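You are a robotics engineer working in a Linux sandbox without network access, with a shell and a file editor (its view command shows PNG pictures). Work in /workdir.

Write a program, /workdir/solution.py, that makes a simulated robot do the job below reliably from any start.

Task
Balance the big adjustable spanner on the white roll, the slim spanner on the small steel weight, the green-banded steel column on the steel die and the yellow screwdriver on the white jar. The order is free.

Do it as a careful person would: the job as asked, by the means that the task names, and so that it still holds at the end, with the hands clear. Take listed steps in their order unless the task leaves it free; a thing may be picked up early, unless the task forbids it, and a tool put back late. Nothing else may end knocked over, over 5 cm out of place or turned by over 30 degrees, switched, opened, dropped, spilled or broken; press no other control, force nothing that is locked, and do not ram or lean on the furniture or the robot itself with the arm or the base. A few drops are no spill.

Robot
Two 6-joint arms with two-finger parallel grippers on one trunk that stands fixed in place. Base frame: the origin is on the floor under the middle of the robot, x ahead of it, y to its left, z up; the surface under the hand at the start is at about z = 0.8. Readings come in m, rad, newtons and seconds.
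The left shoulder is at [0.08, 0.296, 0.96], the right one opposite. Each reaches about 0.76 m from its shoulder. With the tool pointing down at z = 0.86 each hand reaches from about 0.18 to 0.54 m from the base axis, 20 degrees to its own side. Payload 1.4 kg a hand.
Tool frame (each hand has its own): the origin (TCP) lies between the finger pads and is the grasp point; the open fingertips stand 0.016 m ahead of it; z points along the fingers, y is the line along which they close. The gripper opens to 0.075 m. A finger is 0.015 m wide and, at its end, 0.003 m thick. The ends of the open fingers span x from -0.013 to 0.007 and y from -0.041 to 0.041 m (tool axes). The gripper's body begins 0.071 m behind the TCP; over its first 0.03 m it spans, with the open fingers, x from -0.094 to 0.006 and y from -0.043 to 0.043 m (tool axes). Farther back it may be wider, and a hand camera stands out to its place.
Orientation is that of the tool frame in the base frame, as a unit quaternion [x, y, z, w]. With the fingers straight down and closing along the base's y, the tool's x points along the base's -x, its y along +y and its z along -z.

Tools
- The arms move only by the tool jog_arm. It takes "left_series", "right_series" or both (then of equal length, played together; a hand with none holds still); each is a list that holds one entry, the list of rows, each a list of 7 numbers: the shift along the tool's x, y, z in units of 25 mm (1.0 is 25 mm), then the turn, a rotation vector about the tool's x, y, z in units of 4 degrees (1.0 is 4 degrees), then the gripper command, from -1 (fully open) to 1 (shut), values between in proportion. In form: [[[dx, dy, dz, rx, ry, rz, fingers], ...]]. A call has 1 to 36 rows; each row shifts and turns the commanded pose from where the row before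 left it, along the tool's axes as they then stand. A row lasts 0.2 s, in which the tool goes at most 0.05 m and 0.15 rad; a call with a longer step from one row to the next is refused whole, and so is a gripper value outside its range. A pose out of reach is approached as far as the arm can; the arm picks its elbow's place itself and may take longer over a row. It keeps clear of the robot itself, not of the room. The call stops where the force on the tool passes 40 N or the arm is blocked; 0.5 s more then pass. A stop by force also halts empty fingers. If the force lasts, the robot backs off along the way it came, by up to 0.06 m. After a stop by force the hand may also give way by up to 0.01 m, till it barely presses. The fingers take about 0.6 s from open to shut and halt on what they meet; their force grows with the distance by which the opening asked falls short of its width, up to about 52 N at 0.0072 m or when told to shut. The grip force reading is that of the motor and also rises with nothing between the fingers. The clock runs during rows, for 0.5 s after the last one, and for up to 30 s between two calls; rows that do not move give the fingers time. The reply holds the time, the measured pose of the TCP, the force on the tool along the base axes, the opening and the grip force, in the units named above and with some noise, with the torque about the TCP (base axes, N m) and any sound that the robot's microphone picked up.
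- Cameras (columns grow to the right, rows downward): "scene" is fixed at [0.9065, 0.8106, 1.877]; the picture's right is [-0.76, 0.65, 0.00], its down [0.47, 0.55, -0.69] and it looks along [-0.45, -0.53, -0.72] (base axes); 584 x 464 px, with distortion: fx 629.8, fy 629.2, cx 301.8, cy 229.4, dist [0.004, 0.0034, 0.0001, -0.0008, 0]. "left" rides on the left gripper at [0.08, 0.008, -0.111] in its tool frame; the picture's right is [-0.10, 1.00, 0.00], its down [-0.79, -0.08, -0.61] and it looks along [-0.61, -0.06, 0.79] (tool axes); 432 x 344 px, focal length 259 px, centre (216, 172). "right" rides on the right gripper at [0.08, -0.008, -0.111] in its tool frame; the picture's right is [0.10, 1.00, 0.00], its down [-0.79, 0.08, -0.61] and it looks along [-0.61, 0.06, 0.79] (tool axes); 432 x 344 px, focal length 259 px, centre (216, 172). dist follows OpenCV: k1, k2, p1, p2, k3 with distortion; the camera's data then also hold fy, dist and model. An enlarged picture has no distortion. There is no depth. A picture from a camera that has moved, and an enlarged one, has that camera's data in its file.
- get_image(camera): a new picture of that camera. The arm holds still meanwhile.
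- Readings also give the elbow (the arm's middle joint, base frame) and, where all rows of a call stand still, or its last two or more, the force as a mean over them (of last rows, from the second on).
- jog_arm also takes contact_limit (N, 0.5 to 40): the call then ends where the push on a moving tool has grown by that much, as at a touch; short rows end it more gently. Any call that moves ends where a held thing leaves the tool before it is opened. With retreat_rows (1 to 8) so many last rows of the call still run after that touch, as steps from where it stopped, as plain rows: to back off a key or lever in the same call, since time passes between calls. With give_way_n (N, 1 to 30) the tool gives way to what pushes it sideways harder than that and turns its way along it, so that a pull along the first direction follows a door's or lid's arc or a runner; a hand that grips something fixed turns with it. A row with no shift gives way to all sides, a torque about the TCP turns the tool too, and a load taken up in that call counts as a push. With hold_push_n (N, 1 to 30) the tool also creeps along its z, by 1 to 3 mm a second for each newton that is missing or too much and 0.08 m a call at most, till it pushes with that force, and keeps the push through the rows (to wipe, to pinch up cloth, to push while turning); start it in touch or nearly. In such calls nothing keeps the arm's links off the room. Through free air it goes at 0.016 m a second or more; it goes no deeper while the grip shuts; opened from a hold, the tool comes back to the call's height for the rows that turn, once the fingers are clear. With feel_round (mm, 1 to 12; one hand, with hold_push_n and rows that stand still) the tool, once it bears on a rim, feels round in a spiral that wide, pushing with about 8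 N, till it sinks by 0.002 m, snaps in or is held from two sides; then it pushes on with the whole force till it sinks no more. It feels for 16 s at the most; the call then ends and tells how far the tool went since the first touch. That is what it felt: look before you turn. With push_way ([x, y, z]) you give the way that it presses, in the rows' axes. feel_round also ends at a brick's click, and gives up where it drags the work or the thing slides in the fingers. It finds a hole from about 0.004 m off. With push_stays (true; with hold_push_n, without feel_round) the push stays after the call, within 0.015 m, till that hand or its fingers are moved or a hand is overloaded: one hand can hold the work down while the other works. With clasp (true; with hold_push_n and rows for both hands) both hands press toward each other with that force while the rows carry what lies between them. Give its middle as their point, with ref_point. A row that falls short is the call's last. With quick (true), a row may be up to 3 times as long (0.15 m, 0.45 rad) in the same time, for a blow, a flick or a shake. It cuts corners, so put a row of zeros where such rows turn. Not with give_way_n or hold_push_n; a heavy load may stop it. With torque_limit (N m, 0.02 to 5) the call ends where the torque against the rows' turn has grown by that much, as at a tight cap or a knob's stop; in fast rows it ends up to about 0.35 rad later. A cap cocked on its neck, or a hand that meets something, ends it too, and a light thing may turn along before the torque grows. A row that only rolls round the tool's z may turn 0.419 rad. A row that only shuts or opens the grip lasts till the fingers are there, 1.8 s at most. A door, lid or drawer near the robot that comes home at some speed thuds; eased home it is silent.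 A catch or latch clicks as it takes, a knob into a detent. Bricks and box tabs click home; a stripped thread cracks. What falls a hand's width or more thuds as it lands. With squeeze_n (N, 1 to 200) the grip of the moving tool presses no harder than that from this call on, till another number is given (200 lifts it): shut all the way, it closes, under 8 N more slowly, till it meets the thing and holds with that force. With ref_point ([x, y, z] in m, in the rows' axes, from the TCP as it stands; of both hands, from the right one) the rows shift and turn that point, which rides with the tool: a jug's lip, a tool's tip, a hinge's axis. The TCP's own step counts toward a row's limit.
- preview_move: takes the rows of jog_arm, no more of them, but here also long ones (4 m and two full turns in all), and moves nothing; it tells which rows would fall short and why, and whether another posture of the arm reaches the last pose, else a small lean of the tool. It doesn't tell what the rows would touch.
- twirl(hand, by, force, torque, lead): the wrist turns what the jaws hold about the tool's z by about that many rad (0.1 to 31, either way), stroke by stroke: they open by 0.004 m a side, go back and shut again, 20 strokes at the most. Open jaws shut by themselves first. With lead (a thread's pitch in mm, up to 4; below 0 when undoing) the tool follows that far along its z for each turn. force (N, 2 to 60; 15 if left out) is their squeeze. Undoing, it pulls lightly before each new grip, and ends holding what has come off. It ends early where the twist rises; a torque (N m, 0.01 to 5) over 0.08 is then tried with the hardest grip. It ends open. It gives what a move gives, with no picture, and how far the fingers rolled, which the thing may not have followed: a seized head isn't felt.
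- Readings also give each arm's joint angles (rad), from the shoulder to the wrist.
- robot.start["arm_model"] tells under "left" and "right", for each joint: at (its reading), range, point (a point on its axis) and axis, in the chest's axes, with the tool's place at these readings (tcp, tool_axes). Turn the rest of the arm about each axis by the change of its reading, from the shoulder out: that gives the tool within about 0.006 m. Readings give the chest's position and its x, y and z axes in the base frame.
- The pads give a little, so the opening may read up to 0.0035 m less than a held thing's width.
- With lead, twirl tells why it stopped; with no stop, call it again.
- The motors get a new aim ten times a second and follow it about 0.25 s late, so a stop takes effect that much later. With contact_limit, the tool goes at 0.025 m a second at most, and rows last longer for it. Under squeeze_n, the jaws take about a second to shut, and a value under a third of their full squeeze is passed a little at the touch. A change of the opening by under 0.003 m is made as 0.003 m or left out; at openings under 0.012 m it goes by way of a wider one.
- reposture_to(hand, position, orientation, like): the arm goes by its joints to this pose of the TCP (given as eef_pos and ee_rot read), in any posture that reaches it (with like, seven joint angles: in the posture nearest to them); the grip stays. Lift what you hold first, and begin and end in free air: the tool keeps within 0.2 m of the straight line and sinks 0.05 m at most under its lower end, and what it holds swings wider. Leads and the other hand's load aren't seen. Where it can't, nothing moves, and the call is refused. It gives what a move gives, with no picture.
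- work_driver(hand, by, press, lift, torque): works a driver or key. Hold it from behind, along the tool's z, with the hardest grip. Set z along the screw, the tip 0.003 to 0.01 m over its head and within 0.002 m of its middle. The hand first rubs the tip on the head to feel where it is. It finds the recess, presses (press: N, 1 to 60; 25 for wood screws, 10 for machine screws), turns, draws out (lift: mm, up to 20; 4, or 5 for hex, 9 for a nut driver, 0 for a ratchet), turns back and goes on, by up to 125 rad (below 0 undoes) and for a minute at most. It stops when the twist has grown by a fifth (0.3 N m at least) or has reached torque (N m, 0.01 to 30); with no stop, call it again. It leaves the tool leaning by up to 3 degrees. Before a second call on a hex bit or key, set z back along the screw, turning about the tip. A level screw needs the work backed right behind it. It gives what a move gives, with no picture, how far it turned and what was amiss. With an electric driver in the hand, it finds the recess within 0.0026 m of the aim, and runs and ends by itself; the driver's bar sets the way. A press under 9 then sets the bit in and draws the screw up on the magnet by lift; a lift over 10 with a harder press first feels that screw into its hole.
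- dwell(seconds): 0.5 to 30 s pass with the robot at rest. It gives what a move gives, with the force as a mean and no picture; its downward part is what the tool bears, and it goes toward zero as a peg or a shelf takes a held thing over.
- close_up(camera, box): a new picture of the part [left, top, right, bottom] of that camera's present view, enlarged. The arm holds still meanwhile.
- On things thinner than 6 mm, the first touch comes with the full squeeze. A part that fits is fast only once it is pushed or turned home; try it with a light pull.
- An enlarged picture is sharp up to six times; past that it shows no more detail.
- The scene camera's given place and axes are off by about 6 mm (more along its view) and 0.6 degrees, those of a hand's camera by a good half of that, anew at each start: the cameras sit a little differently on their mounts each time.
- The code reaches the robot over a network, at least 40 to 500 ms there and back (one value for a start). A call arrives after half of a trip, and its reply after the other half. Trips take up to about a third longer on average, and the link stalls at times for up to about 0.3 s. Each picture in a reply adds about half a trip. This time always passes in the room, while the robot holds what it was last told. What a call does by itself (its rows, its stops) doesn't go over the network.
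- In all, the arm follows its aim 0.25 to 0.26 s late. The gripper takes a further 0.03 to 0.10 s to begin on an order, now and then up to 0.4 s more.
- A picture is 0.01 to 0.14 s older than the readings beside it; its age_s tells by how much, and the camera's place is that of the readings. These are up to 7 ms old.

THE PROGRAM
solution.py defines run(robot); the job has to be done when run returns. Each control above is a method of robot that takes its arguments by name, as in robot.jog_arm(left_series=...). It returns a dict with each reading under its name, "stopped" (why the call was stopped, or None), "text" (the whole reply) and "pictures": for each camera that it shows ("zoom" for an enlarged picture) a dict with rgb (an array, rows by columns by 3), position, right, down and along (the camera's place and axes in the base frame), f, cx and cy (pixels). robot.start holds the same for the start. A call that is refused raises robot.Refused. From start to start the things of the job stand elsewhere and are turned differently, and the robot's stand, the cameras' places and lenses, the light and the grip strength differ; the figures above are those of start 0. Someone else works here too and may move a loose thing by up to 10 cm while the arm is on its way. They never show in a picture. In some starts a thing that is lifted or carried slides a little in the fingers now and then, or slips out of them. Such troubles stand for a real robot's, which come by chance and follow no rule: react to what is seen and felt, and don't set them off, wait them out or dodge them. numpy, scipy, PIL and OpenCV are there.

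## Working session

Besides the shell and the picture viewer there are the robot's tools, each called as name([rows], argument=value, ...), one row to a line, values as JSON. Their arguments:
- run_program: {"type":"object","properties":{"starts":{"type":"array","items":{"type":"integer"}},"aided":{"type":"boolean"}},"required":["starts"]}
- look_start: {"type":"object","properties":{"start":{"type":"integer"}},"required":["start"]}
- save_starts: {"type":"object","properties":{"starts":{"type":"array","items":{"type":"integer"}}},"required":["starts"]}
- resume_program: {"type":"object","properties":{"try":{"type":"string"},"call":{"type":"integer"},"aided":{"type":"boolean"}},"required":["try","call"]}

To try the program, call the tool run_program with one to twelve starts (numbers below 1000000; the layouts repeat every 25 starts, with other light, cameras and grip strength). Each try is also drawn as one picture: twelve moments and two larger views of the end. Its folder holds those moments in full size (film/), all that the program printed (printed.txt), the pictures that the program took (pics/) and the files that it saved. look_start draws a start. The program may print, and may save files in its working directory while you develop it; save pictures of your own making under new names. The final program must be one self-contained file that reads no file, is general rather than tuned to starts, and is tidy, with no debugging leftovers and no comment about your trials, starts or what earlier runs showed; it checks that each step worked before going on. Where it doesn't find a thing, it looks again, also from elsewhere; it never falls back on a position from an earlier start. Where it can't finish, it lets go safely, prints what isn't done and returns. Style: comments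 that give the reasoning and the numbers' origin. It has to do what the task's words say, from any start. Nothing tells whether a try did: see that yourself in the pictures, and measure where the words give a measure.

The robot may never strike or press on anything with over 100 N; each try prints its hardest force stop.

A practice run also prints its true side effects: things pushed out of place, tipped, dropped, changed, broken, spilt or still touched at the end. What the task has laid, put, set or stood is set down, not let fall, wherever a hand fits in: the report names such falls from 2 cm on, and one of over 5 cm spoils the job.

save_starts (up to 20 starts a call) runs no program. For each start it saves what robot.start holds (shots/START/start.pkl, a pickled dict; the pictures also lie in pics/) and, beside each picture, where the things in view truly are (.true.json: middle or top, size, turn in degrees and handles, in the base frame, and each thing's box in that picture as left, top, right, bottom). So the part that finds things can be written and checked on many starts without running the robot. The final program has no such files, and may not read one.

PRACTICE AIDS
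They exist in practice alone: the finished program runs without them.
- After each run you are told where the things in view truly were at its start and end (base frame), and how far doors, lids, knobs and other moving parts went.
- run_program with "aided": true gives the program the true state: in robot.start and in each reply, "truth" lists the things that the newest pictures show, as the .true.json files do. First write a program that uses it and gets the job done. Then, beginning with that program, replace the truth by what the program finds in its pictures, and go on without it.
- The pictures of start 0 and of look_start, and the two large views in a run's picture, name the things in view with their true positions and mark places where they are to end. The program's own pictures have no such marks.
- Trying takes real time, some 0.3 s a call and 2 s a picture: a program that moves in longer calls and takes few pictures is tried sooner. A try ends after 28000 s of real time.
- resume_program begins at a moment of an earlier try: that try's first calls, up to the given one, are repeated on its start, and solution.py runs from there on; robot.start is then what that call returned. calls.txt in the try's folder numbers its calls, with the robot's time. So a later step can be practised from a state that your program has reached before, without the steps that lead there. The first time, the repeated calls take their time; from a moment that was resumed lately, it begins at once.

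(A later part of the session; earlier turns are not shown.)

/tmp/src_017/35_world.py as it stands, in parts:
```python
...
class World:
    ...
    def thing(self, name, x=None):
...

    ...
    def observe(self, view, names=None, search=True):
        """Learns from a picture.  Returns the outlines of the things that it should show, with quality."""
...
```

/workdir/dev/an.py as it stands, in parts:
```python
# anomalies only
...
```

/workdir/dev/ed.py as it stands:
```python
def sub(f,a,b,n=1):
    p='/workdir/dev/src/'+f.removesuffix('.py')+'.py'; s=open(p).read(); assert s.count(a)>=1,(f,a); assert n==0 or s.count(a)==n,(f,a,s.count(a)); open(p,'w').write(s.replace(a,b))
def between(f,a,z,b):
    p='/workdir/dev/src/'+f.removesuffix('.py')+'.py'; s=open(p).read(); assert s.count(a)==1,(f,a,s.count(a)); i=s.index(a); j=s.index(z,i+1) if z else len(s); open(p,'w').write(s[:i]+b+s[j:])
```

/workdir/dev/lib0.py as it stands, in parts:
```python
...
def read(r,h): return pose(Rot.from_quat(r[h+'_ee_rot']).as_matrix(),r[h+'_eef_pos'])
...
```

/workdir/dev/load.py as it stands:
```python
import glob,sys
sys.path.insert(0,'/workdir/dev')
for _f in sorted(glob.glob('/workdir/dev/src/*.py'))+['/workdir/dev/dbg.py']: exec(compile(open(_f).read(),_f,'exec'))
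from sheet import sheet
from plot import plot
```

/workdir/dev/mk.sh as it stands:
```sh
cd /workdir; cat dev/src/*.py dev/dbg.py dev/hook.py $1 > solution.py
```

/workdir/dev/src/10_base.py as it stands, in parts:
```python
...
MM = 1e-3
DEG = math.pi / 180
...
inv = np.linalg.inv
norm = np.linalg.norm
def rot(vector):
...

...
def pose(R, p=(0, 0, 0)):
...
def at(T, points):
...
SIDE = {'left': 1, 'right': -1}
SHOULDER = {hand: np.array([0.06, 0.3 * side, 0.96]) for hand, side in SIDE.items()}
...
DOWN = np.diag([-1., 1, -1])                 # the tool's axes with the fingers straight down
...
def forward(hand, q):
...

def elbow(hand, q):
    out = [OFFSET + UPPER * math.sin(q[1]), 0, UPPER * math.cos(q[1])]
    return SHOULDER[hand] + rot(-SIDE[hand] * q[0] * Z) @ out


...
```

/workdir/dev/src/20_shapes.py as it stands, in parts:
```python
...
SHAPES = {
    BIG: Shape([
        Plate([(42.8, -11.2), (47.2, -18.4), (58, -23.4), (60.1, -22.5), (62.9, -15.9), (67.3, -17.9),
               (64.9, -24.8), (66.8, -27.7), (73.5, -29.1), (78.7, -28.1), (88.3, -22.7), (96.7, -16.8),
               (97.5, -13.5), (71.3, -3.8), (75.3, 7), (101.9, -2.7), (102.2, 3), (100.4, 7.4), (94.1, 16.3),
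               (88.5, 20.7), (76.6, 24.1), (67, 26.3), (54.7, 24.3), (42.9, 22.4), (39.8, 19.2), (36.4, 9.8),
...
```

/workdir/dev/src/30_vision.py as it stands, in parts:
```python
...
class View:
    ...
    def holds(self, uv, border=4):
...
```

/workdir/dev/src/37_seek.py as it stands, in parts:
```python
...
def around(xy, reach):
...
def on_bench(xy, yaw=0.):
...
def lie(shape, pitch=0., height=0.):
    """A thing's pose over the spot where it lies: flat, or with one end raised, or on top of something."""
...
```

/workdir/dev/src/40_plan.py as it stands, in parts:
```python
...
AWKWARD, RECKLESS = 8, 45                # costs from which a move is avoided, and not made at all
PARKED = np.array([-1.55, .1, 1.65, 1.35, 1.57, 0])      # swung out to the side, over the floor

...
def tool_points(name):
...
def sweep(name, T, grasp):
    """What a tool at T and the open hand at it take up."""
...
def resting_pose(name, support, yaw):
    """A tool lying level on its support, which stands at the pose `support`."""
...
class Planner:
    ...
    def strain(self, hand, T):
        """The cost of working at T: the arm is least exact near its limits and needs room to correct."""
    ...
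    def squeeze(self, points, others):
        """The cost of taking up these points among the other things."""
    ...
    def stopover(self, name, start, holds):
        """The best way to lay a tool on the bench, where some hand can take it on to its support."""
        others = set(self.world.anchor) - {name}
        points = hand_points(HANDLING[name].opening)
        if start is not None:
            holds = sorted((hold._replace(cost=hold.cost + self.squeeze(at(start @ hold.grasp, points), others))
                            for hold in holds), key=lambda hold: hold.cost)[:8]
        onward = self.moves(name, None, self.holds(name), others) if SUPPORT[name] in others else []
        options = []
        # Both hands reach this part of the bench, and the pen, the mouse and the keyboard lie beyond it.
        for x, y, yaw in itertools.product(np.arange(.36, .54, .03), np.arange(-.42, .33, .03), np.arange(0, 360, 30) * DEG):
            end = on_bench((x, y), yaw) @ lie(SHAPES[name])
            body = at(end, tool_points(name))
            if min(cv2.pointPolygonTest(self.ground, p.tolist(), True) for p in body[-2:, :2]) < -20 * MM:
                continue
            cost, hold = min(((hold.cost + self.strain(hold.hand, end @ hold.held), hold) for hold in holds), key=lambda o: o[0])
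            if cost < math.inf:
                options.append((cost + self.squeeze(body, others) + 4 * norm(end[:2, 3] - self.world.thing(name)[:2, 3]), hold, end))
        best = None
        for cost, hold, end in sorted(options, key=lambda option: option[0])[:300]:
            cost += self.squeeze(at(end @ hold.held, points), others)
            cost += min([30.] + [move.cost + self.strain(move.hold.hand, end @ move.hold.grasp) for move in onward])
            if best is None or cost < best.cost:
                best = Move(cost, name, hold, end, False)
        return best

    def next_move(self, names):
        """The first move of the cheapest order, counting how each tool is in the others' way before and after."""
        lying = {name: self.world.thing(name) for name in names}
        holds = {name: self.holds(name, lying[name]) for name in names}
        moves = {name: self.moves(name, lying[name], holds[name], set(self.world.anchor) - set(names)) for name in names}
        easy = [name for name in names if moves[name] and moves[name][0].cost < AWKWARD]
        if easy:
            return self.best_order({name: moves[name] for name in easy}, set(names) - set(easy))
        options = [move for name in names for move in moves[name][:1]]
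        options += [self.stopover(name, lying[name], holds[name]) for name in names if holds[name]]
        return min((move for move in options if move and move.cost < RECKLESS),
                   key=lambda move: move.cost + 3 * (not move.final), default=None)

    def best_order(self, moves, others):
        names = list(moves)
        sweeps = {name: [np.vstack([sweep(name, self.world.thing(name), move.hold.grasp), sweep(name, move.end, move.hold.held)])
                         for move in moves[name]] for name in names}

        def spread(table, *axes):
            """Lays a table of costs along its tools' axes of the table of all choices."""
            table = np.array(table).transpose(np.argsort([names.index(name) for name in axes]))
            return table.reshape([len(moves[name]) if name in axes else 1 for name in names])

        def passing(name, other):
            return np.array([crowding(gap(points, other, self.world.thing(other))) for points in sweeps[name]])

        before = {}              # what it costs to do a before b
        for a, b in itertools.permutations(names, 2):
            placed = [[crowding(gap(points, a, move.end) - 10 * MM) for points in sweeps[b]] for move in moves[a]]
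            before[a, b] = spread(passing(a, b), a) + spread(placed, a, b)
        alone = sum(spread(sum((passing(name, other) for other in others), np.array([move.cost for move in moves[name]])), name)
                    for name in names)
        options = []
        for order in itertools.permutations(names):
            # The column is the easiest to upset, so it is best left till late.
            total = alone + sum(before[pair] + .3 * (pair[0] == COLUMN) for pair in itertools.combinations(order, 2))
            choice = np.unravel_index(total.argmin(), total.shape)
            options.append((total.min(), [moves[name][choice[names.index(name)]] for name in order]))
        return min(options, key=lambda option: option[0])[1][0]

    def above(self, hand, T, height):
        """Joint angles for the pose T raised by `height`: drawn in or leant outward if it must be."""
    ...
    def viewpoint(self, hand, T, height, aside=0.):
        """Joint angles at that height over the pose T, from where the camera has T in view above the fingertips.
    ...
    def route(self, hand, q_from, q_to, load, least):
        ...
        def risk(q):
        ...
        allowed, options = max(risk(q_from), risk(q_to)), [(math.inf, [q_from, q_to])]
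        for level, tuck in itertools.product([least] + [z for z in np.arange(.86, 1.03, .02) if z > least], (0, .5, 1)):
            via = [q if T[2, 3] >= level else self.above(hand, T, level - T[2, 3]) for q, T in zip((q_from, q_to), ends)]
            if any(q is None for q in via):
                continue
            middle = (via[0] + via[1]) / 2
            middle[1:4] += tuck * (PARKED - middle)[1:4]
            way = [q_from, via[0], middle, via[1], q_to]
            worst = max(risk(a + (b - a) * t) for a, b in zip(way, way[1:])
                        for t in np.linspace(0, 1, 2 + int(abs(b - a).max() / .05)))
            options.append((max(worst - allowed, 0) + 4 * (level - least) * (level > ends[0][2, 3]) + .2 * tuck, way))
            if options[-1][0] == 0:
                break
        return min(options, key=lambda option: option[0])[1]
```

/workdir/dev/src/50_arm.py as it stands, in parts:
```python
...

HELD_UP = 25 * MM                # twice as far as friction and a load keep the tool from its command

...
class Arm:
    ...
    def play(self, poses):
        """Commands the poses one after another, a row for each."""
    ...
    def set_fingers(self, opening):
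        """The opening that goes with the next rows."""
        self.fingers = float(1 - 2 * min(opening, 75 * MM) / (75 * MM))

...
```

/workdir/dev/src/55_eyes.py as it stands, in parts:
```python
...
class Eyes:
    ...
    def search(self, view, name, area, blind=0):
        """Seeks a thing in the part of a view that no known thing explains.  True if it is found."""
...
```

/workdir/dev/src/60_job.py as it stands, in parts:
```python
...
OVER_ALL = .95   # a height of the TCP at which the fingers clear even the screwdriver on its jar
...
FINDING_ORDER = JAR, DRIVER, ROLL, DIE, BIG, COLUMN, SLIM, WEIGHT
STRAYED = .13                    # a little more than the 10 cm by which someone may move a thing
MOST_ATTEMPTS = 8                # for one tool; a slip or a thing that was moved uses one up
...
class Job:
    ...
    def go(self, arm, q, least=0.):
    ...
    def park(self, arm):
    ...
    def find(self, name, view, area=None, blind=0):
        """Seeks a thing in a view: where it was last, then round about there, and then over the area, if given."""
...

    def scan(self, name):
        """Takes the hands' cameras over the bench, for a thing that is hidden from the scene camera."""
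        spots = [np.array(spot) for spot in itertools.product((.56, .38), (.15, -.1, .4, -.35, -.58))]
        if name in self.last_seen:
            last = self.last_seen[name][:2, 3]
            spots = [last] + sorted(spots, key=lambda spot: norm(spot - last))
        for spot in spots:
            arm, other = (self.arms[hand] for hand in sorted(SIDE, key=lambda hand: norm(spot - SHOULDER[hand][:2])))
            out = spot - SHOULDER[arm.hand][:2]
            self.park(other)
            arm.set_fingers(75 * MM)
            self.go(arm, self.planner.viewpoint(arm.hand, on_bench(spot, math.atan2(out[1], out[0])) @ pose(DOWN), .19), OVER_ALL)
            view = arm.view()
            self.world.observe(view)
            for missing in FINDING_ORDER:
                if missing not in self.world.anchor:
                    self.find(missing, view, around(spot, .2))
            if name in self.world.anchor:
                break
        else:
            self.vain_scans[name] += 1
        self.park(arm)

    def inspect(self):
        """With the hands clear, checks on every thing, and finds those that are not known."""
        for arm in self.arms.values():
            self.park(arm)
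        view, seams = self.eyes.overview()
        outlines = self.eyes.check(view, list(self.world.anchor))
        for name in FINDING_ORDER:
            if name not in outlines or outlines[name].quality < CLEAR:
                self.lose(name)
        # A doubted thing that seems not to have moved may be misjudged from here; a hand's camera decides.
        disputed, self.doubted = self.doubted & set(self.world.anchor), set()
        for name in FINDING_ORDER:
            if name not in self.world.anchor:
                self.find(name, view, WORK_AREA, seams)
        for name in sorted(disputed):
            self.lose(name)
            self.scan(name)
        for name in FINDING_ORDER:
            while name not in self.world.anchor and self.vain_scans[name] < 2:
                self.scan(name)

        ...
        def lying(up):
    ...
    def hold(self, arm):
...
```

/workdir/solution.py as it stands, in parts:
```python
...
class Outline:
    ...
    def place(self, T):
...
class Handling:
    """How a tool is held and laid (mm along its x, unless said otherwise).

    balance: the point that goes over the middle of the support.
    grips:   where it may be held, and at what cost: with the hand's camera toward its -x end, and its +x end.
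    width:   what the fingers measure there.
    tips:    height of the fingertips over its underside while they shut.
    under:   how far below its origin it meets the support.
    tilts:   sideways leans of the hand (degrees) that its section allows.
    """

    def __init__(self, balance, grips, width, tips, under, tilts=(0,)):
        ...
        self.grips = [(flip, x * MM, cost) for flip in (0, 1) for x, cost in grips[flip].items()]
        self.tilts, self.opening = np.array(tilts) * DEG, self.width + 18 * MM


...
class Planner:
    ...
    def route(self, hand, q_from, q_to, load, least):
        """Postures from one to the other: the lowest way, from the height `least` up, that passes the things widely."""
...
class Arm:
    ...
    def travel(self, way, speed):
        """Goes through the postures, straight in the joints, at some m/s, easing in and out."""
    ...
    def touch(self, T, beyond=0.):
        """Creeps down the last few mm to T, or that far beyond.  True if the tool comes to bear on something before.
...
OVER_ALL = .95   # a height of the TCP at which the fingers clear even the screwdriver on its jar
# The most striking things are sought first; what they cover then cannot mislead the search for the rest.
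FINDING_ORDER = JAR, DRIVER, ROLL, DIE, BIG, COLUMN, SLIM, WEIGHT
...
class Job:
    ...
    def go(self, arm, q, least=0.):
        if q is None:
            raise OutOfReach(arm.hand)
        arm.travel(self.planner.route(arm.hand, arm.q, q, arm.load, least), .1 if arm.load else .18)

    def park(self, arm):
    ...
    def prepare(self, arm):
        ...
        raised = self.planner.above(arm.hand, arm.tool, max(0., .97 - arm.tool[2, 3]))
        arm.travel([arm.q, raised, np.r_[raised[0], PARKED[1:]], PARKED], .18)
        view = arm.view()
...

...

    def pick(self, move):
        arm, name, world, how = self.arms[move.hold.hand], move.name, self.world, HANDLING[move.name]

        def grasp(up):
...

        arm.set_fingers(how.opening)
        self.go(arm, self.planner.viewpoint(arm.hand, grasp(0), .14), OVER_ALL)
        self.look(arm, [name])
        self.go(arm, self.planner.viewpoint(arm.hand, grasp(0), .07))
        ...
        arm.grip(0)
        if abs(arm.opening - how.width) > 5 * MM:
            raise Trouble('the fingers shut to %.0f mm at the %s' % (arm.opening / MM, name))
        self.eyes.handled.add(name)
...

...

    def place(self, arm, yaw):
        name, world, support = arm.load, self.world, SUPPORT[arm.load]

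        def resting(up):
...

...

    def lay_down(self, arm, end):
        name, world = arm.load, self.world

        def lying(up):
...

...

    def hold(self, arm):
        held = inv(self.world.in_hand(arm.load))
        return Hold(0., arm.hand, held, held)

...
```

```bash
cd /workdir; cat > /tmp/e.py <<'E'
exec(open('/workdir/dev/ed.py').read())
between('60_job','    def scan(self','    def inspect(self','''    def scan(self, name):
        """Takes the hands' cameras over the bench, for a thing that the scene camera cannot make out."""
        spots = [np.array(spot) for spot in SCAN_SPOTS]
        if name in self.last_seen:
            last = self.last_seen[name][:2, 3]
            spots = [last] + sorted(spots, key=lambda spot: norm(spot - last))
        for spot in spots:
            arm, other = (self.arms[hand] for hand in sorted(SIDE, key=lambda hand: norm(spot - SHOULDER[hand][:2])))
            x, y = spot - SHOULDER[arm.hand][:2]
            q = self.planner.viewpoint(arm.hand, on_bench(spot, math.atan2(y, x)) @ pose(DOWN), .19)
            if q is None:
                continue
            self.park(other)
            arm.set_fingers(WIDEST)
            self.go(arm, q, OVER_ALL)
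            view = arm.view()
            self.world.observe(view)
            for missing in FINDING_ORDER:
                if missing not in self.world.anchor:
                    self.find(missing, view, around(spot, .2))
            if name in self.world.anchor:
                break
        else:
            self.vain_scans[name] += 1
        self.park(arm)

''')
sub('60_job','''STRAYED = .13 ''','''# From 0.19 m up a hand's camera takes in some 0.4 m of bench, so views of these spots overlap.
SCAN_SPOTS = list(itertools.product((.56, .38), (.15, -.1, .4, -.35, -.58)))
STRAYED = .13 ''')
sub('50_arm',"min(opening, 75 * MM) / (75 * MM))","min(opening / WIDEST, 1))")
sub('50_arm','''HELD_UP = 25 * MM ''','''WIDEST = 75 * MM                 # the gripper's full opening
HELD_UP = 25 * MM ''')
E
python /tmp/e.py; awk 'length>120{print FILENAME":"FNR": "length": "$0}' dev/src/*.py | sed 's#dev/src/##'
```

```text
35_world.py:204: 124:             tries = np.vstack([best, np.repeat(best, 150, 0) + step * random.standard_normal((150 * len(best), len(size)))])
40_plan.py:202: 125:         for x, y, yaw in itertools.product(np.arange(.36, .54, .03), np.arange(-.42, .33, .03), np.arange(0, 360, 30) * DEG):
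40_plan.py:207: 129:             cost, hold = min(((hold.cost + self.strain(hold.hand, end @ hold.held), hold) for hold in holds), key=lambda o: o[0])
40_plan.py:209: 133:                 options.append((cost + self.squeeze(body, others) + 4 * norm(end[:2, 3] - self.world.thing(name)[:2, 3]), hold, end))
40_plan.py:222: 121:         moves = {name: self.moves(name, lying[name], holds[name], set(self.world.anchor) - set(names)) for name in names}
40_plan.py:233: 129:         sweeps = {name: [np.vstack([sweep(name, self.world.thing(name), move.hold.grasp), sweep(name, move.end, move.hold.held)])
40_plan.py:248: 128:         alone = sum(spread(sum((passing(name, other) for other in others), np.array([move.cost for move in moves[name]])), name)
40_plan.py:303: 121:             via = [q if T[2, 3] >= level else self.above(hand, T, level - T[2, 3]) for q, T in zip((q_from, q_to), ends)]
50_arm.py:67: 124:             corners += [forward(self.hand, a + (b - a) * t) for t in np.linspace(0, 1, 2 + int(abs(b - a).max() / .05))[1:]]
50_arm.py:91: 128:         self.play([pose(rot(turn * t) @ self.command[:3, :3], self.command[:3, 3] + move * t) for t in np.arange(1, n + 1) / n])
60_job.py:227: 146:         self.go(arm, self.planner.viewpoint(arm.hand, resting_pose(name, world.thing(support), yaw) @ inv(world.thing(name)) @ arm.tool, 25 * MM))
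```

```bash
cd /workdir; cat > /tmp/e.py <<'E'
exec(open('/workdir/dev/ed.py').read())
sub('35_world','''            tries = np.vstack([best, np.repeat(best, 150, 0) + step * random.standard_normal((150 * len(best), len(size)))])
''','''            nearby = np.repeat(best, 150, 0)
            tries = np.vstack([best, nearby + step * random.standard_normal(nearby.shape)])
''')
sub('10_base','''def elbow(''','''def postures(a, b):
    """Joint angles from a to b, at most 0.05 rad apart."""
    return np.linspace(a, b, 2 + int(abs(b - a).max() / .05))


def elbow(''')
sub('50_arm','''            corners += [forward(self.hand, a + (b - a) * t) for t in np.linspace(0, 1, 2 + int(abs(b - a).max() / .05))[1:]]
''','''            corners += [forward(self.hand, q) for q in postures(a, b)[1:]]
''')
sub('40_plan','''            worst = max(risk(a + (b - a) * t) for a, b in zip(way, way[1:])
                        for t in np.linspace(0, 1, 2 + int(abs(b - a).max() / .05)))
''','''            worst = max(risk(q) for a, b in zip(way, way[1:]) for q in postures(a, b))
''')
sub('40_plan','''            via = [q if T[2, 3] >= level else self.above(hand, T, level - T[2, 3]) for q, T in zip((q_from, q_to), ends)]
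''','''            via = [q if T[2, 3] >= level else self.above(hand, T, level - T[2, 3])
                   for q, T in zip((q_from, q_to), ends)]
''')
sub('50_arm','''        self.play([pose(rot(turn * t) @ self.command[:3, :3], self.command[:3, 3] + move * t) for t in np.arange(1, n + 1) / n])
''','''        self.play([pose(rot(turn * t) @ self.command[:3, :3], self.command[:3, 3] + move * t)
                   for t in np.arange(1, n + 1) / n])
''')
sub('60_job',"resting_pose(name, world.thing(support), yaw) @ inv(world.thing(name)) @ arm.tool, 25 * MM))","arm.tool, 25 * MM))")
between('40_plan',"        options = []\n        # Both hands reach","        best = None\n",'''        options, here = [], self.world.thing(name)[:2, 3]
        for x, y, yaw in itertools.product(*STOPOVERS):
            end = on_bench((x, y), yaw) @ lie(SHAPES[name])
            body = at(end, tool_points(name))
            if min(cv2.pointPolygonTest(self.ground, tip.tolist(), True) for tip in body[-2:, :2]) < -20 * MM:
                continue
            costs = [hold.cost + self.strain(hold.hand, end @ hold.held) for hold in holds]
            if min(costs) < math.inf:
                cost = min(costs) + self.squeeze(body, others) + 4 * norm(end[:2, 3] - here)
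                options.append((cost, holds[np.argmin(costs)], end))
''')
sub('40_plan','''PARKED = np.array(''','''# Where a tool may be laid in between (x, y, turn): the part of the bench that is in easy reach.
STOPOVERS = np.arange(.36, .54, .03), np.arange(-.42, .33, .03), np.arange(0, 360, 30) * DEG
PARKED = np.array(''')
sub('40_plan','''        moves = {name: self.moves(name, lying[name], holds[name], set(self.world.anchor) - set(names)) for name in names}
''','''        staying = set(self.world.anchor) - set(names)
        moves = {name: self.moves(name, lying[name], holds[name], staying) for name in names}
''')
sub('40_plan','''        names = list(moves)
        sweeps = {name: [np.vstack([sweep(name, self.world.thing(name), move.hold.grasp), sweep(name, move.end, move.hold.held)])
                         for move in moves[name]] for name in names}
''','''        """The first move of the best order and choice among these moves, while the other tools stay lying."""
        names = list(moves)
        sweeps = {name: [np.vstack([sweep(name, self.world.thing(name), move.hold.grasp),
                                    sweep(name, move.end, move.hold.held)]) for move in moves[name]] for name in names}
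''')
sub('40_plan','''        alone = sum(spread(sum((passing(name, other) for other in others), np.array([move.cost for move in moves[name]])), name)
                    for name in names)
''','''        alone = sum(spread([move.cost for move in moves[name]], name) for name in names)
        alone = alone + sum(spread(passing(name, other), name) for name in names for other in others)
''')
sub('40_plan','''        """The first move of the cheapest order, counting how each tool is in the others' way before and after."""
''','''        """What to do next: easy moves first, then an awkward one or a stopover.  None if all would be reckless."""
''')
sub('40_plan','''        """The first move of the best order and choice among these moves, while the other tools stay lying."""
''','''        """The first move of the cheapest order, counting how each tool is in the others' way before and after."""
''')
E
python /tmp/e.py; awk 'length>120{print FILENAME":"FNR": "length}' dev/src/*.py; sh dev/mk.sh; (timeout 550 python dev/mock.py 8 2 .5 .3 > /tmp/m1.txt 2>&1 &) ; timeout 550 python dev/mock.py 2 3 .5 .3 > /tmp/m2.txt 2>&1; sleep 45; tail -n 12 /tmp/m1.txt /tmp/m2.txt
```

```text
==> /tmp/m1.txt <==
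MOVED screwdriver
screwdriver: the screwdriver is not seen where it was
MOVED column
column: the column is not seen where it was
SLIDE column
All four tools were seen balanced on their supports, with the hands clear.
8 2 182s [371] {'adj': 0.5, 'sli': 0.7, 'col': 0.5, 'scr': 0.7}

==> /tmp/m2.txt <==
SLIP screwdriver
screwdriver: the held thing left the tool
SLIDE screwdriver
MOVED slim spanner
slim spanner: the slim spanner is not seen where it was
slim spanner: the left hand is held up on its way down
All four tools were seen balanced on their supports, with the hands clear.
2 3 199s [515] {'adj': 0.4, 'sli': 3.1, 'col': 0.1, 'scr': 0.4}
```

```bash
cd /workdir; sed -n '/MOVE slim/,/MOVE colu/p' /tmp/mock/2_3/log.txt | grep -v '  x n\|confirm' | sed 's/  */ /g' | cut -c1-150 | sed -n 4,44p
```

```text
[227] v92 grasp [-23.9 -2.6 75.3 -0.5 -0.4 -0.1] w31.5 sli 0.18
[227] * TROUBLE the slim spanner is not seen where it was
[236] inspect adj 0.00B sli 0.43 col 0.00 scr 0.00B rol 0.00 wei 0.00 die 0.00 jar 0.00
[236] * MOVE slim left f0 g28 l0 t0 0.0
[239] v98 grasp [-45.8 3. 139.6 0.1 0.8 0.2] w31.5 sli 0.48
[242] v100 grasp [-25. -3.3 75.8 -0.9 -0. -0.1] w31.5 sli 0.55
[248] descend n=5 err [-0. -0. -0.] lag [ 2.8 -2.5 5.3]
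[250] v102 grasp [ 0.1 -0.1 29.9 -1.3 -0.4 -0.2] w31.5 sli 0.60
[255] descend n=5 err [-0. 0. 0.1] lag [ 3.1 -2.6 5.2]
[257] v104 grasp [ 0.8 -0.3 7.8 -1.1 -0.4 -0.2] w31.5 sli 0.64
[272] touch True n=15 err [-0. 0.2 -5.3] lag [ 3.4 -0.8 5.2]
[275] v106 inhand [-0.6 0.6 7.2 0. 1.8 0. ] w13.5 sli 0.71
[280] v109 rest [-11.8 28.3 39.1 0. 0.8] true 7.0,-28.0 z881 t1 inhand [-0.6 0.7 8. 0.1 2.3 -0. ] w13.5 sli 0.69 wei 0.78
[285] descend n=4 err [ 0.2 -0. 0.5] lag [ 1.5 -2.8 3.6]
[287] v111 rest [-0.6 0.7 18. -0.5 0.4] true -6.0,0.0 z859 t1 inhand [-1.2 0.7 8.7 0.1 2.4 -0. ] w13.5 sli 0.64 wei 0.76
[306] * TROUBLE the left hand is held up on its way down
[315] descend n=5 err [ 0. -0. 0.5] lag [ 3.3 -1.8 5.5]
[325] touch True n=10 err [-0. 0.1 6.1] lag [ 3.3 -1.8 5.5]
[325] * REL inhand [-1.3 0.7 8.8 0.1 2.4 -0. ] lag [ 3.3 -1.8 5.5]
[334] inspect adj 0.51B sli 0.49 col 0.46 scr 0.79B rol 0.85 wei 0.63 die 0.52 jar 0.62
[334] * MOVE slim left f0 g28 l15 t0 0.2
[337] v115 grasp [-92.3 0.4 137.1 -0.9 -2.1 -0.1] w31.5 sli 0.63
[340] v117 grasp [-45.7 -2.1 71.6 -1.4 -0.8 -0. ] w31.5 sli 0.70
[345] descend n=4 err [ 0.1 -0. -0.9] lag [ 1.8 -1.6 2.1]
[347] v119 grasp [-2.3 0.3 30.8 -0.6 0.3 -0. ] w31.5 sli 0.68
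[352] descend n=5 err [ 0. -0.2 0.5] lag [ 3. -2.5 5.6]
[354] v121 grasp [-0.2 -0.3 10.6 -1.3 0.8 -0.1] w31.5 sli 0.68
[372] touch True n=18 err [ 0. -0.1 -6.7] lag [ 3.3 -1.8 5.6]
[376] v124 inhand [ 0.2 0.6 4.7 0.1 -1.6 -0. ] w13.5 sli 0.70
[381] * SLID n8 [-0.3 0.7 5.3 0.1 -1.5 -0. ] sli 0.69/0.31 sli 0.34/0.37 wei 0.61/0.41
[381] v127 rest [-16.6 27.1 33.6 -0.1 0.9] true 15.5,-27.5 z880 t1 inhand [ 5.3 0.3 1.5 0. -0.6 -0.1] w13.5 sli 0.69 wei 0.66
[386] descend n=4 err [0.1 0. 0.3] lag [1.9 1.2 3.1]
[389] v130 rest [-0.2 0.6 18.7 -0.5 0.7] true -0.6,-0.1 z863 t2 inhand [ 5.4 0.5 4.2 0.1 0.2 -0.3] w13.5 sli 0.64 wei 0.75
[394] descend n=5 err [ 0.1 -0.1 0.3] lag [2.3 0.7 4.7]
[397] v133 rest [-0.7 -0.4 6.9 -0.5 -0.1] true -1.4,0.4 z850 t3 inhand [ 4.9 0.5 4.5 0.1 0.3 -0.3] w13.5 sli 0.64 wei 0.75
[407] touch True n=10 err [-0.2 -0.8 5.5] lag [ 2.1 -0.9 5.1]
[410] v136 rest [-1.1 -0.6 5.2 -0.5 -0.3] true -1.4,0.4 z848 t3 inhand [ 4.5 0.5 4.6 0.2 0.2 -0.3] w13.5 sli 0.63 wei 0.75
[415] descend n=4 err [ 0. -0.2 0.2] lag [ 1.1 -2.7 2.4]
[418] v139 rest [-0.4 -0. 9.9 -0.3 -0.3] true -2.8,0.3 z853 t3 inhand [ 4.1 0.5 4.7 0.3 0.1 -0.3] w13.5 sli 0.64 wei 0.76
[427] touch True n=9 err [-0. 0. 2.6] lag [ 1.5 -2.7 4.1]
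[430] v142 rest [-0.4 -0.1 5.7 -0.3 -0.5] true -2.8,0.3 z848 t3 inhand [ 3.6 0.5 4.9 0.4 -0. -0.3] w13.5 sli 0.64 wei 0.76
```

run_program(starts=[136,137,138,139,140,141,143,144], aided=true)

```text
start 136: the program ran to its end; ended at 429 s after 315 calls; force stops 0; side effects: none; picture: runs/026_start136/film.png
truly, at the start (base frame, m): adjustable spanner middle [0.432, -0.064, 0.808], turned 89.0 degrees; label roll middle [0.544, -0.287, 0.82], turned -108.0 degrees; spanner middle [0.468, 0.218, 0.804], turned 89.0 degrees; test weight middle [0.596, 0.198, 0.823], turned 106.0 degrees; green-banded steel column middle [0.594, 0.099, 0.807], turned 0.0 degrees; pellet die middle [0.548, 0.004, 0.833], turned 4.0 degrees; flat screwdriver middle [0.589, 0.347, 0.815], turned -84.0 degrees; blending jar middle [0.416, 0.429, 0.842], turned -130.0 degrees
truly, at the end (base frame, m): adjustable spanner middle [0.519, -0.289, 0.846], turned 0.0 degrees; label roll middle [0.544, -0.287, 0.82], turned -108.0 degrees; spanner middle [0.604, 0.196, 0.848], turned 170.0 degrees; test weight middle [0.596, 0.198, 0.823], turned 106.0 degrees; green-banded steel column middle [0.547, 0.004, 0.873], turned -30.0 degrees; pellet die middle [0.548, 0.004, 0.833], turned 4.0 degrees; flat screwdriver middle [0.437, 0.412, 0.9], turned -39.0 degrees; blending jar middle [0.416, 0.429, 0.842], turned -130.0 degrees
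truly, parts that move: middle monitor panel turns from -4 (shut) to 18 (open) degrees: -0.1 at the start, -0.1 to -0.1 on the way, -0.1 at the end; columns drawer slides from 0 (shut) to 380 (open) mm: 0 at the start, 0 to 0 on the way, 0 at the end; left monitor panel turns from -4 (shut) to 18 (open) degrees: -0.1 at the start, -0.1 to -0.1 on the way, -0.1 at the end
All four tools were seen balanced on their supports, with the hands clear.

start 137: the program ran to its end; ended at 339 s after 326 calls; force stops 0; side effects: none; picture: runs/026_start137/film.png
truly, at the start (base frame, m): adjustable spanner middle [0.356, -0.173, 0.808], turned -96.0 degrees; label roll middle [0.377, -0.416, 0.82], turned -123.0 degrees; spanner middle [0.364, 0.28, 0.804], turned -104.0 degrees; test weight middle [0.557, 0.117, 0.823], turned 73.0 degrees; green-banded steel column middle [0.558, -0.111, 0.807], turned 81.0 degrees; pellet die middle [0.459, -0.049, 0.833], turned 5.0 degrees; flat screwdriver middle [0.517, 0.235, 0.815], turned 148.0 degrees; blending jar middle [0.43, 0.44, 0.842], turned 160.0 degrees
truly, at the end (base frame, m): adjustable spanner middle [0.397, -0.403, 0.846], turned -150.0 degrees; label roll middle [0.377, -0.416, 0.82], turned -123.0 degrees; spanner middle [0.565, 0.112, 0.848], turned 160.0 degrees; test weight middle [0.557, 0.117, 0.823], turned 73.0 degrees; green-banded steel column middle [0.458, -0.049, 0.873], turned 0.0 degrees; pellet die middle [0.459, -0.049, 0.833], turned 5.0 degrees; flat screwdriver middle [0.399, 0.439, 0.9], turned -180.0 degrees; blending jar middle [0.43, 0.44, 0.842], turned 160.0 degrees
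truly, parts that move: middle monitor panel turns from -4 (shut) to 18 (open) degrees: -0.1 at the start, -0.1 to -0.1 on the way, -0.1 at the end; left monitor panel turns from -4 (shut) to 18 (open) degrees: -0.1 at the start, -0.1 to -0.1 on the way, -0.1 at the end; columns drawer slides from 0 (shut) to 380 (open) mm: 0 at the start, 0 to 0 on the way, 0 at the end
screwdriver: the screwdriver is not seen where it was
All four tools were seen balanced on their supports, with the hands clear.

start 138: the program ran to its end; ended at 366 s after 368 calls; force stops 0; side effects: none; picture: runs/026_start138/film.png
truly, at the start (base frame, m): adjustable spanner middle [0.326, -0.285, 0.808], turned 89.0 degrees; label roll middle [0.507, -0.502, 0.82], turned 16.0 degrees; spanner middle [0.362, -0.01, 0.804], turned -99.0 degrees; test weight middle [0.448, -0.042, 0.823], turned 126.0 degrees; green-banded steel column middle [0.515, -0.328, 0.807], turned 5.0 degrees; pellet die middle [0.413, -0.239, 0.833], turned 156.0 degrees; flat screwdriver middle [0.559, -0.043, 0.815], turned 83.0 degrees; blending jar middle [0.446, 0.112, 0.842], turned 142.0 degrees; pen middle [0.63, -0.169, 0.805], turned -90.0 degrees; keyboard middle [0.55, 0.57, 0.813], turned -86.0 degrees; computer mouse middle [0.689, 0.218, 0.819], turned -75.0 degrees; left monitor panel middle [0.728, 0.425, 1.067], turned to -0.1 degrees (shut -4.0, open 18.0)
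truly, at the end (base frame, m): adjustable spanner middle [0.483, -0.503, 0.846], turned 0.0 degrees; label roll middle [0.507, -0.502, 0.82], turned 16.0 degrees; spanner middle [0.455, -0.038, 0.848], turned -140.0 degrees; test weight middle [0.448, -0.042, 0.823], turned 126.0 degrees; green-banded steel column middle [0.412, -0.24, 0.873], turned 0.0 degrees; pellet die middle [0.413, -0.239, 0.833], turned 156.0 degrees; flat screwdriver middle [0.474, 0.123, 0.9], turned 20.0 degrees; blending jar middle [0.446, 0.112, 0.842], turned 142.0 degrees
truly, parts that move: left monitor panel turns from -4 (shut) to 18 (open) degrees: -0.1 at the start, -0.1 to -0.1 on the way, -0.1 at the end; middle monitor panel turns from -4 (shut) to 18 (open) degrees: -0.1 at the start, -0.1 to -0.1 on the way, -0.1 at the end
screwdriver: stopped in row 1 (right hand): the held thing left the tool; the commanded pose is now the measured one
All four tools were seen balanced on their supports, with the hands clear.

start 139: the program ran to its end; ended at 409 s after 383 calls; force stops 0; side effects: none; picture: runs/026_start139/film.png
truly, at the start (base frame, m): adjustable spanner middle [0.414, -0.099, 0.808], turned -87.0 degrees; label roll middle [0.446, -0.414, 0.82], turned 173.0 degrees; spanner middle [0.512, 0.058, 0.804], turned -85.0 degrees; test weight middle [0.641, 0.096, 0.823], turned -41.0 degrees; green-banded steel column middle [0.626, -0.177, 0.807], turned 177.0 degrees; pellet die middle [0.488, -0.098, 0.833], turned -94.0 degrees; flat screwdriver middle [0.561, 0.223, 0.815], turned -154.0 degrees; blending jar middle [0.401, 0.417, 0.842], turned -156.0 degrees
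truly, at the end (base frame, m): adjustable spanner middle [0.47, -0.404, 0.846], turned -161.0 degrees; label roll middle [0.446, -0.414, 0.82], turned 173.0 degrees; spanner middle [0.636, 0.098, 0.848], turned -19.0 degrees; test weight middle [0.641, 0.096, 0.823], turned -41.0 degrees; green-banded steel column middle [0.488, -0.099, 0.872], turned 130.0 degrees; pellet die middle [0.488, -0.098, 0.833], turned -94.0 degrees; flat screwdriver middle [0.371, 0.416, 0.9], turned -179.0 degrees; blending jar middle [0.401, 0.417, 0.842], turned -156.0 degrees
truly, parts that move: middle monitor panel turns from -4 (shut) to 18 (open) degrees: -0.1 at the start, -0.1 to -0.1 on the way, -0.1 at the end; left monitor panel turns from -4 (shut) to 18 (open) degrees: -0.1 at the start, -0.1 to -0.1 on the way, -0.1 at the end; guard columns drawer slides from 0 (shut) to 380 (open) mm: 0 at the start, 0 to 0 on the way, 0 at the end
column: stopped in row 7 (right hand): the held thing left the tool; the commanded pose is now the measured one
All four tools were seen balanced on their supports, with the hands clear.

start 140: the program ran to its end; ended at 379 s after 350 calls; force stops 0; side effects: none; picture: runs/026_start140/film.png
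truly, at the start (base frame, m): adjustable spanner middle [0.344, -0.247, 0.808], turned -96.0 degrees; label roll middle [0.365, -0.472, 0.82], turned -76.0 degrees; spanner middle [0.398, -0.032, 0.804], turned 165.0 degrees; test weight middle [0.433, -0.112, 0.823], turned -123.0 degrees; green-banded steel column middle [0.56, -0.366, 0.807], turned 31.0 degrees; pellet die middle [0.592, -0.197, 0.833], turned -145.0 degrees; flat screwdriver middle [0.614, -0.017, 0.815], turned 30.0 degrees; blending jar middle [0.497, 0.234, 0.842], turned 9.0 degrees
truly, at the end (base frame, m): adjustable spanner middle [0.387, -0.459, 0.846], turned -150.0 degrees; label roll middle [0.365, -0.472, 0.82], turned -77.0 degrees; spanner middle [0.435, -0.118, 0.848], turned 120.0 degrees; test weight middle [0.433, -0.112, 0.823], turned -123.0 degrees; green-banded steel column middle [0.592, -0.197, 0.873], turned -1.0 degrees; pellet die middle [0.592, -0.197, 0.833], turned -145.0 degrees; flat screwdriver middle [0.519, 0.253, 0.9], turned 40.0 degrees; blending jar middle [0.497, 0.234, 0.842], turned 9.0 degrees
truly, parts that move: middle monitor panel turns from -4 (shut) to 18 (open) degrees: -0.1 at the start, -0.1 to -0.1 on the way, -0.1 at the end; left monitor panel turns from -4 (shut) to 18 (open) degrees: -0.1 at the start, -0.1 to -0.1 on the way, -0.1 at the end
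slim spanner: the slim spanner is not seen where it was
All four tools were seen balanced on their supports, with the hands clear.

start 141: the program ran to its end; ended at 313 s after 306 calls; force stops 0; side effects: none; picture: runs/026_start141/film.png
truly, at the start (base frame, m): adjustable spanner middle [0.461, -0.322, 0.808], turned -30.0 degrees; label roll middle [0.376, -0.583, 0.82], turned -54.0 degrees; spanner middle [0.407, -0.013, 0.804], turned -78.0 degrees; test weight middle [0.488, -0.022, 0.823], turned -58.0 degrees; green-banded steel column middle [0.577, -0.447, 0.807], turned -10.0 degrees; pellet die middle [0.455, -0.2, 0.833], turned 98.0 degrees; flat screwdriver middle [0.571, -0.103, 0.815], turned 77.0 degrees; blending jar middle [0.369, 0.153, 0.842], turned 103.0 degrees; pen middle [0.68, -0.216, 0.805], turned -90.0 degrees
truly, at the end (base frame, m): adjustable spanner middle [0.353, -0.585, 0.846], turned 0.0 degrees; label roll middle [0.376, -0.583, 0.82], turned -54.0 degrees; spanner middle [0.495, -0.019, 0.848], turned -149.0 degrees; test weight middle [0.488, -0.022, 0.823], turned -58.0 degrees; green-banded steel column middle [0.455, -0.201, 0.873], turned -70.0 degrees; pellet die middle [0.455, -0.2, 0.833], turned 98.0 degrees; flat screwdriver middle [0.394, 0.169, 0.9], turned 30.0 degrees; blending jar middle [0.369, 0.153, 0.842], turned 103.0 degrees
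truly, parts that move: middle monitor panel turns from -4 (shut) to 18 (open) degrees: -0.1 at the start, -0.1 to -0.1 on the way, -0.1 at the end; column oven door turns from 0 (shut) to 110 (open) degrees: 0 at the start, 0 to 0 on the way, 0 at the end; columns drawer slides from 0 (shut) to 380 (open) mm: 0 at the start, 0 to 0 on the way, 0 at the end
All four tools were seen balanced on their supports, with the hands clear.

start 143: the program ran to its end; ended at 345 s after 330 calls; force stops 0; side effects: none; picture: runs/026_start143/film.png
truly, at the start (base frame, m): adjustable spanner middle [0.38, -0.221, 0.808], turned 93.0 degrees; label roll middle [0.444, -0.524, 0.82], turned 129.0 degrees; spanner middle [0.372, -0.007, 0.804], turned 57.0 degrees; test weight middle [0.544, -0.125, 0.823], turned -91.0 degrees; green-banded steel column middle [0.564, -0.359, 0.807], turned -175.0 degrees; pellet die middle [0.516, -0.285, 0.833], turned 122.0 degrees; flat screwdriver middle [0.562, -0.042, 0.815], turned -173.0 degrees; blending jar middle [0.506, 0.135, 0.842], turned -32.0 degrees; pen middle [0.68, -0.206, 0.805], turned -90.0 degrees
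truly, at the end (base frame, m): adjustable spanner middle [0.418, -0.524, 0.846], turned 0.0 degrees; label roll middle [0.444, -0.524, 0.82], turned 129.0 degrees; spanner middle [0.537, -0.124, 0.848], turned 1.0 degrees; test weight middle [0.544, -0.125, 0.823], turned -91.0 degrees; green-banded steel column middle [0.516, -0.285, 0.873], turned -180.0 degrees; pellet die middle [0.516, -0.285, 0.833], turned 122.0 degrees; flat screwdriver middle [0.496, 0.108, 0.9], turned -110.0 degrees; blending jar middle [0.506, 0.135, 0.842], turned -32.0 degrees
truly, parts that move: middle monitor panel turns from -4 (shut) to 18 (open) degrees: -0.1 at the start, -0.1 to -0.1 on the way, -0.1 at the end; column oven door turns from 0 (shut) to 110 (open) degrees: 0 at the start, 0 to 0 on the way, 0 at the end; columns drawer slides from 0 (shut) to 380 (open) mm: 0 at the start, 0 to 0 on the way, 0 at the end; guard columns drawer slides from 0 (shut) to 380 (open) mm: 0 at the start, 0 to 0 on the way, 0 at the end; left monitor panel turns from -4 (shut) to 18 (open) degrees: -0.1 at the start, -0.1 to -0.1 on the way, -0.1 at the end
adjustable spanner: the adjustable spanner is not seen where it was
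All four tools were seen balanced on their supports, with the hands clear.

start 144: the program ran to its end; ended at 377 s after 358 calls; force stops 0; side effects: none; picture: runs/026_start144/film.png
truly, at the start (base frame, m): adjustable spanner middle [0.353, -0.2, 0.808], turned 95.0 degrees; label roll middle [0.356, -0.383, 0.82], turned 29.0 degrees; spanner middle [0.395, -0.036, 0.804], turned -162.0 degrees; test weight middle [0.481, 0.083, 0.823], turned -29.0 degrees; green-banded steel column middle [0.529, -0.242, 0.807], turned 9.0 degrees; pellet die middle [0.485, -0.151, 0.833], turned -106.0 degrees; flat screwdriver middle [0.604, 0.066, 0.815], turned 98.0 degrees; blending jar middle [0.491, 0.172, 0.842], turned 133.0 degrees
truly, at the end (base frame, m): adjustable spanner middle [0.378, -0.368, 0.846], turned -151.0 degrees; label roll middle [0.356, -0.383, 0.82], turned 29.0 degrees; spanner middle [0.488, 0.083, 0.848], turned -169.0 degrees; test weight middle [0.481, 0.083, 0.823], turned -29.0 degrees; green-banded steel column middle [0.486, -0.15, 0.873], turned 20.0 degrees; pellet die middle [0.485, -0.151, 0.833], turned -106.0 degrees; flat screwdriver middle [0.462, 0.172, 0.9], turned 180.0 degrees; blending jar middle [0.491, 0.172, 0.842], turned 133.0 degrees
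truly, parts that move: middle monitor panel turns from -4 (shut) to 18 (open) degrees: -0.1 at the start, -0.1 to -0.1 on the way, -0.1 at the end; guard columns drawer slides from 0 (shut) to 380 (open) mm: 0 at the start, 0 to 0 on the way, 0 at the end; columns drawer slides from 0 (shut) to 380 (open) mm: 0 at the start, 0 to 0 on the way, 0 at the end
column: stopped in row 1 (right hand): the held thing left the tool; the commanded pose is now the measured one
All four tools were seen balanced on their supports, with the hands clear.
```

```bash
cd /workdir; python dev/an.py runs/026_* | grep -v TRUE | cut -c1-170; cp -r dev/src /tmp/src_026; cat dev/src/*.py > dev/sol_026.py; python - <<'E'
import ast,re,collections
s=open('/workdir/dev/sol_026.py').read()
t=ast.parse(s)
defs=set()
for n in ast.walk(t):
    if isinstance(n,(ast.FunctionDef,ast.ClassDef)): defs.add(n.name)
    if isinstance(n,ast.Name) and isinstance(n.ctx,ast.Store): defs.add(n.id)
    if isinstance(n,ast.Attribute) and isinstance(n.ctx,ast.Store): defs.add(n.attr)
    if isinstance(n,ast.arg): defs.add(n.arg)
uses=collections.Counter()
for n in ast.walk(t):
    if isinstance(n,ast.Name) and isinstance(n.ctx,ast.Load): uses[n.id]+=1
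    if isinstance(n,ast.Attribute) and isinstance(n.ctx,ast.Load): uses[n.attr]+=1
print('unused:',[d for d in defs if not uses[d] and not d.startswith('_')])
print(len(s.splitlines()),len(s)); print([l for l in s.splitlines() if re.search(r'\b(trial|run \d|start \d|earlier|debug|TODO|open\()',l)])
E
```

```text
== 026_start136
== 026_start137
[102] * TROUBLE the screwdriver is not seen where it was
== 026_start138
[213] * TROUBLE stopped in row 1 (right hand): the held thing left the tool; the commanded pose is now the
== 026_start139
[260] * REL rest [ 0.7 -0.6 2.5 -0.3 0.6] true -1.6,-0.3 z850 t0 | slim left f0 g-17 l40 t0 3.8 n=96
[304] * TROUBLE stopped in row 7 (right hand): the held thing left the tool; the commanded pose is now the
== 026_start140
[112] * TROUBLE the slim spanner is not seen where it was
== 026_start143
[30] * TROUBLE the adjustable spanner is not seen where it was
== 026_start144
[277] * TROUBLE stopped in row 1 (right hand): the held thing left the tool; the commanded pose is now the
unused: []
1842 93326
[]
```

```bash
cd /workdir; cat > /tmp/e.py <<'E'
exec(open('/workdir/dev/ed.py').read())
sub('40_plan','''    balance: the point that goes over the middle of the support.
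''','''    balance: its centre of mass, estimated from its shape and materials; it goes over the support's middle.
''')
sub('40_plan','''        self.tilts, self.opening = np.array(tilts) * DEG, self.width + 18 * MM
''','''        self.tilts = np.array(tilts) * DEG
        self.opening = self.width + 18 * MM      # room to each side, yet narrow enough to pass close neighbours
''')
sub('60_job','''        arm.travel(self.planner.route(arm.hand, arm.q, q, arm.load, least), .1 if arm.load else .18)
''','''        arm.travel(self.planner.route(arm.hand, arm.q, q, arm.load, least), CARRYING if arm.load else EMPTY)
''')
sub('60_job','''np.r_[raised[0], PARKED[1:]], PARKED], .18)''','''np.r_[raised[0], PARKED[1:]], PARKED], EMPTY)''')
sub('60_job','''# The most striking things''','''EMPTY, CARRYING = .18, .1        # m/s: under the 0.25 that a row allows, and slower with a load on the soft joints
# The most striking things''')
sub('60_job','''        arm.set_fingers(how.opening)
        self.go(arm, self.planner.viewpoint(arm.hand, grasp(0), .14), OVER_ALL)
''','''        # The arm's error changes with its posture, so it is measured again each time the height has halved or so.
        arm.set_fingers(how.opening)
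        self.go(arm, self.planner.viewpoint(arm.hand, grasp(0), .14), OVER_ALL)
''')
sub('60_job','''        if abs(arm.opening - how.width) > 5 * MM:
''','''        if abs(arm.opening - how.width) > 5 * MM:        # the pads give by up to 3.5 mm
''')
sub('60_job','''    def pick(self, move):
''','''    def pick(self, move):
        """Grasps a tool as planned, checks the grip by its width and by sight, and lifts it."""
''')
sub('60_job','''    def place(self, arm, yaw):
''','''    def place(self, arm, yaw):
        """Lowers the held tool on to its support, and lets go only once it is seen to lie there level and centred."""
''')
sub('60_job','''    def lay_down(self, arm, end):
''','''    def lay_down(self, arm, end):
        """Sets the held tool down on the bench at the pose `end`, feeling for the touch."""
''')
sub('60_job','''    def hold(self, arm):
''','''    def hold(self, arm):
        """The hold that an arm has on its load right now."""
''')
E
python /tmp/e.py; awk 'length>120{print FILENAME":"FNR": "length}' dev/src/*.py; cat dev/src/*.py > solution.py; python -c "
import importlib.util as u
s=u.spec_from_file_location('s','solution.py'); m=u.module_from_spec(s); s.loader.exec_module(m); print(m.run)"; rm -rf __pycache__; sed -n '/^# The job/,/^class Missing/p' solution.py; grep -c 'note(\|truth\|pickle\|imwrite' solution.py
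```

```text
<function run at 0x7fb9ac238d60>
# The job.

OVER_ALL = .95   # a height of the TCP at which the fingers clear even the screwdriver on its jar
EMPTY, CARRYING = .18, .1        # m/s: under the 0.25 that a row allows, and slower with a load on the soft joints
# The most striking things are sought first; what they cover then cannot mislead the search for the rest.
FINDING_ORDER = JAR, DRIVER, ROLL, DIE, BIG, COLUMN, SLIM, WEIGHT
# From 0.19 m up a hand's camera takes in some 0.4 m of bench, so views of these spots overlap.
SCAN_SPOTS = list(itertools.product((.56, .38), (.15, -.1, .4, -.35, -.58)))
STRAYED = .13                    # a little more than the 10 cm by which someone may move a thing
MOST_ATTEMPTS = 8                # for one tool; a slip or a thing that was moved uses one up


class Missing(Trouble):
0
```

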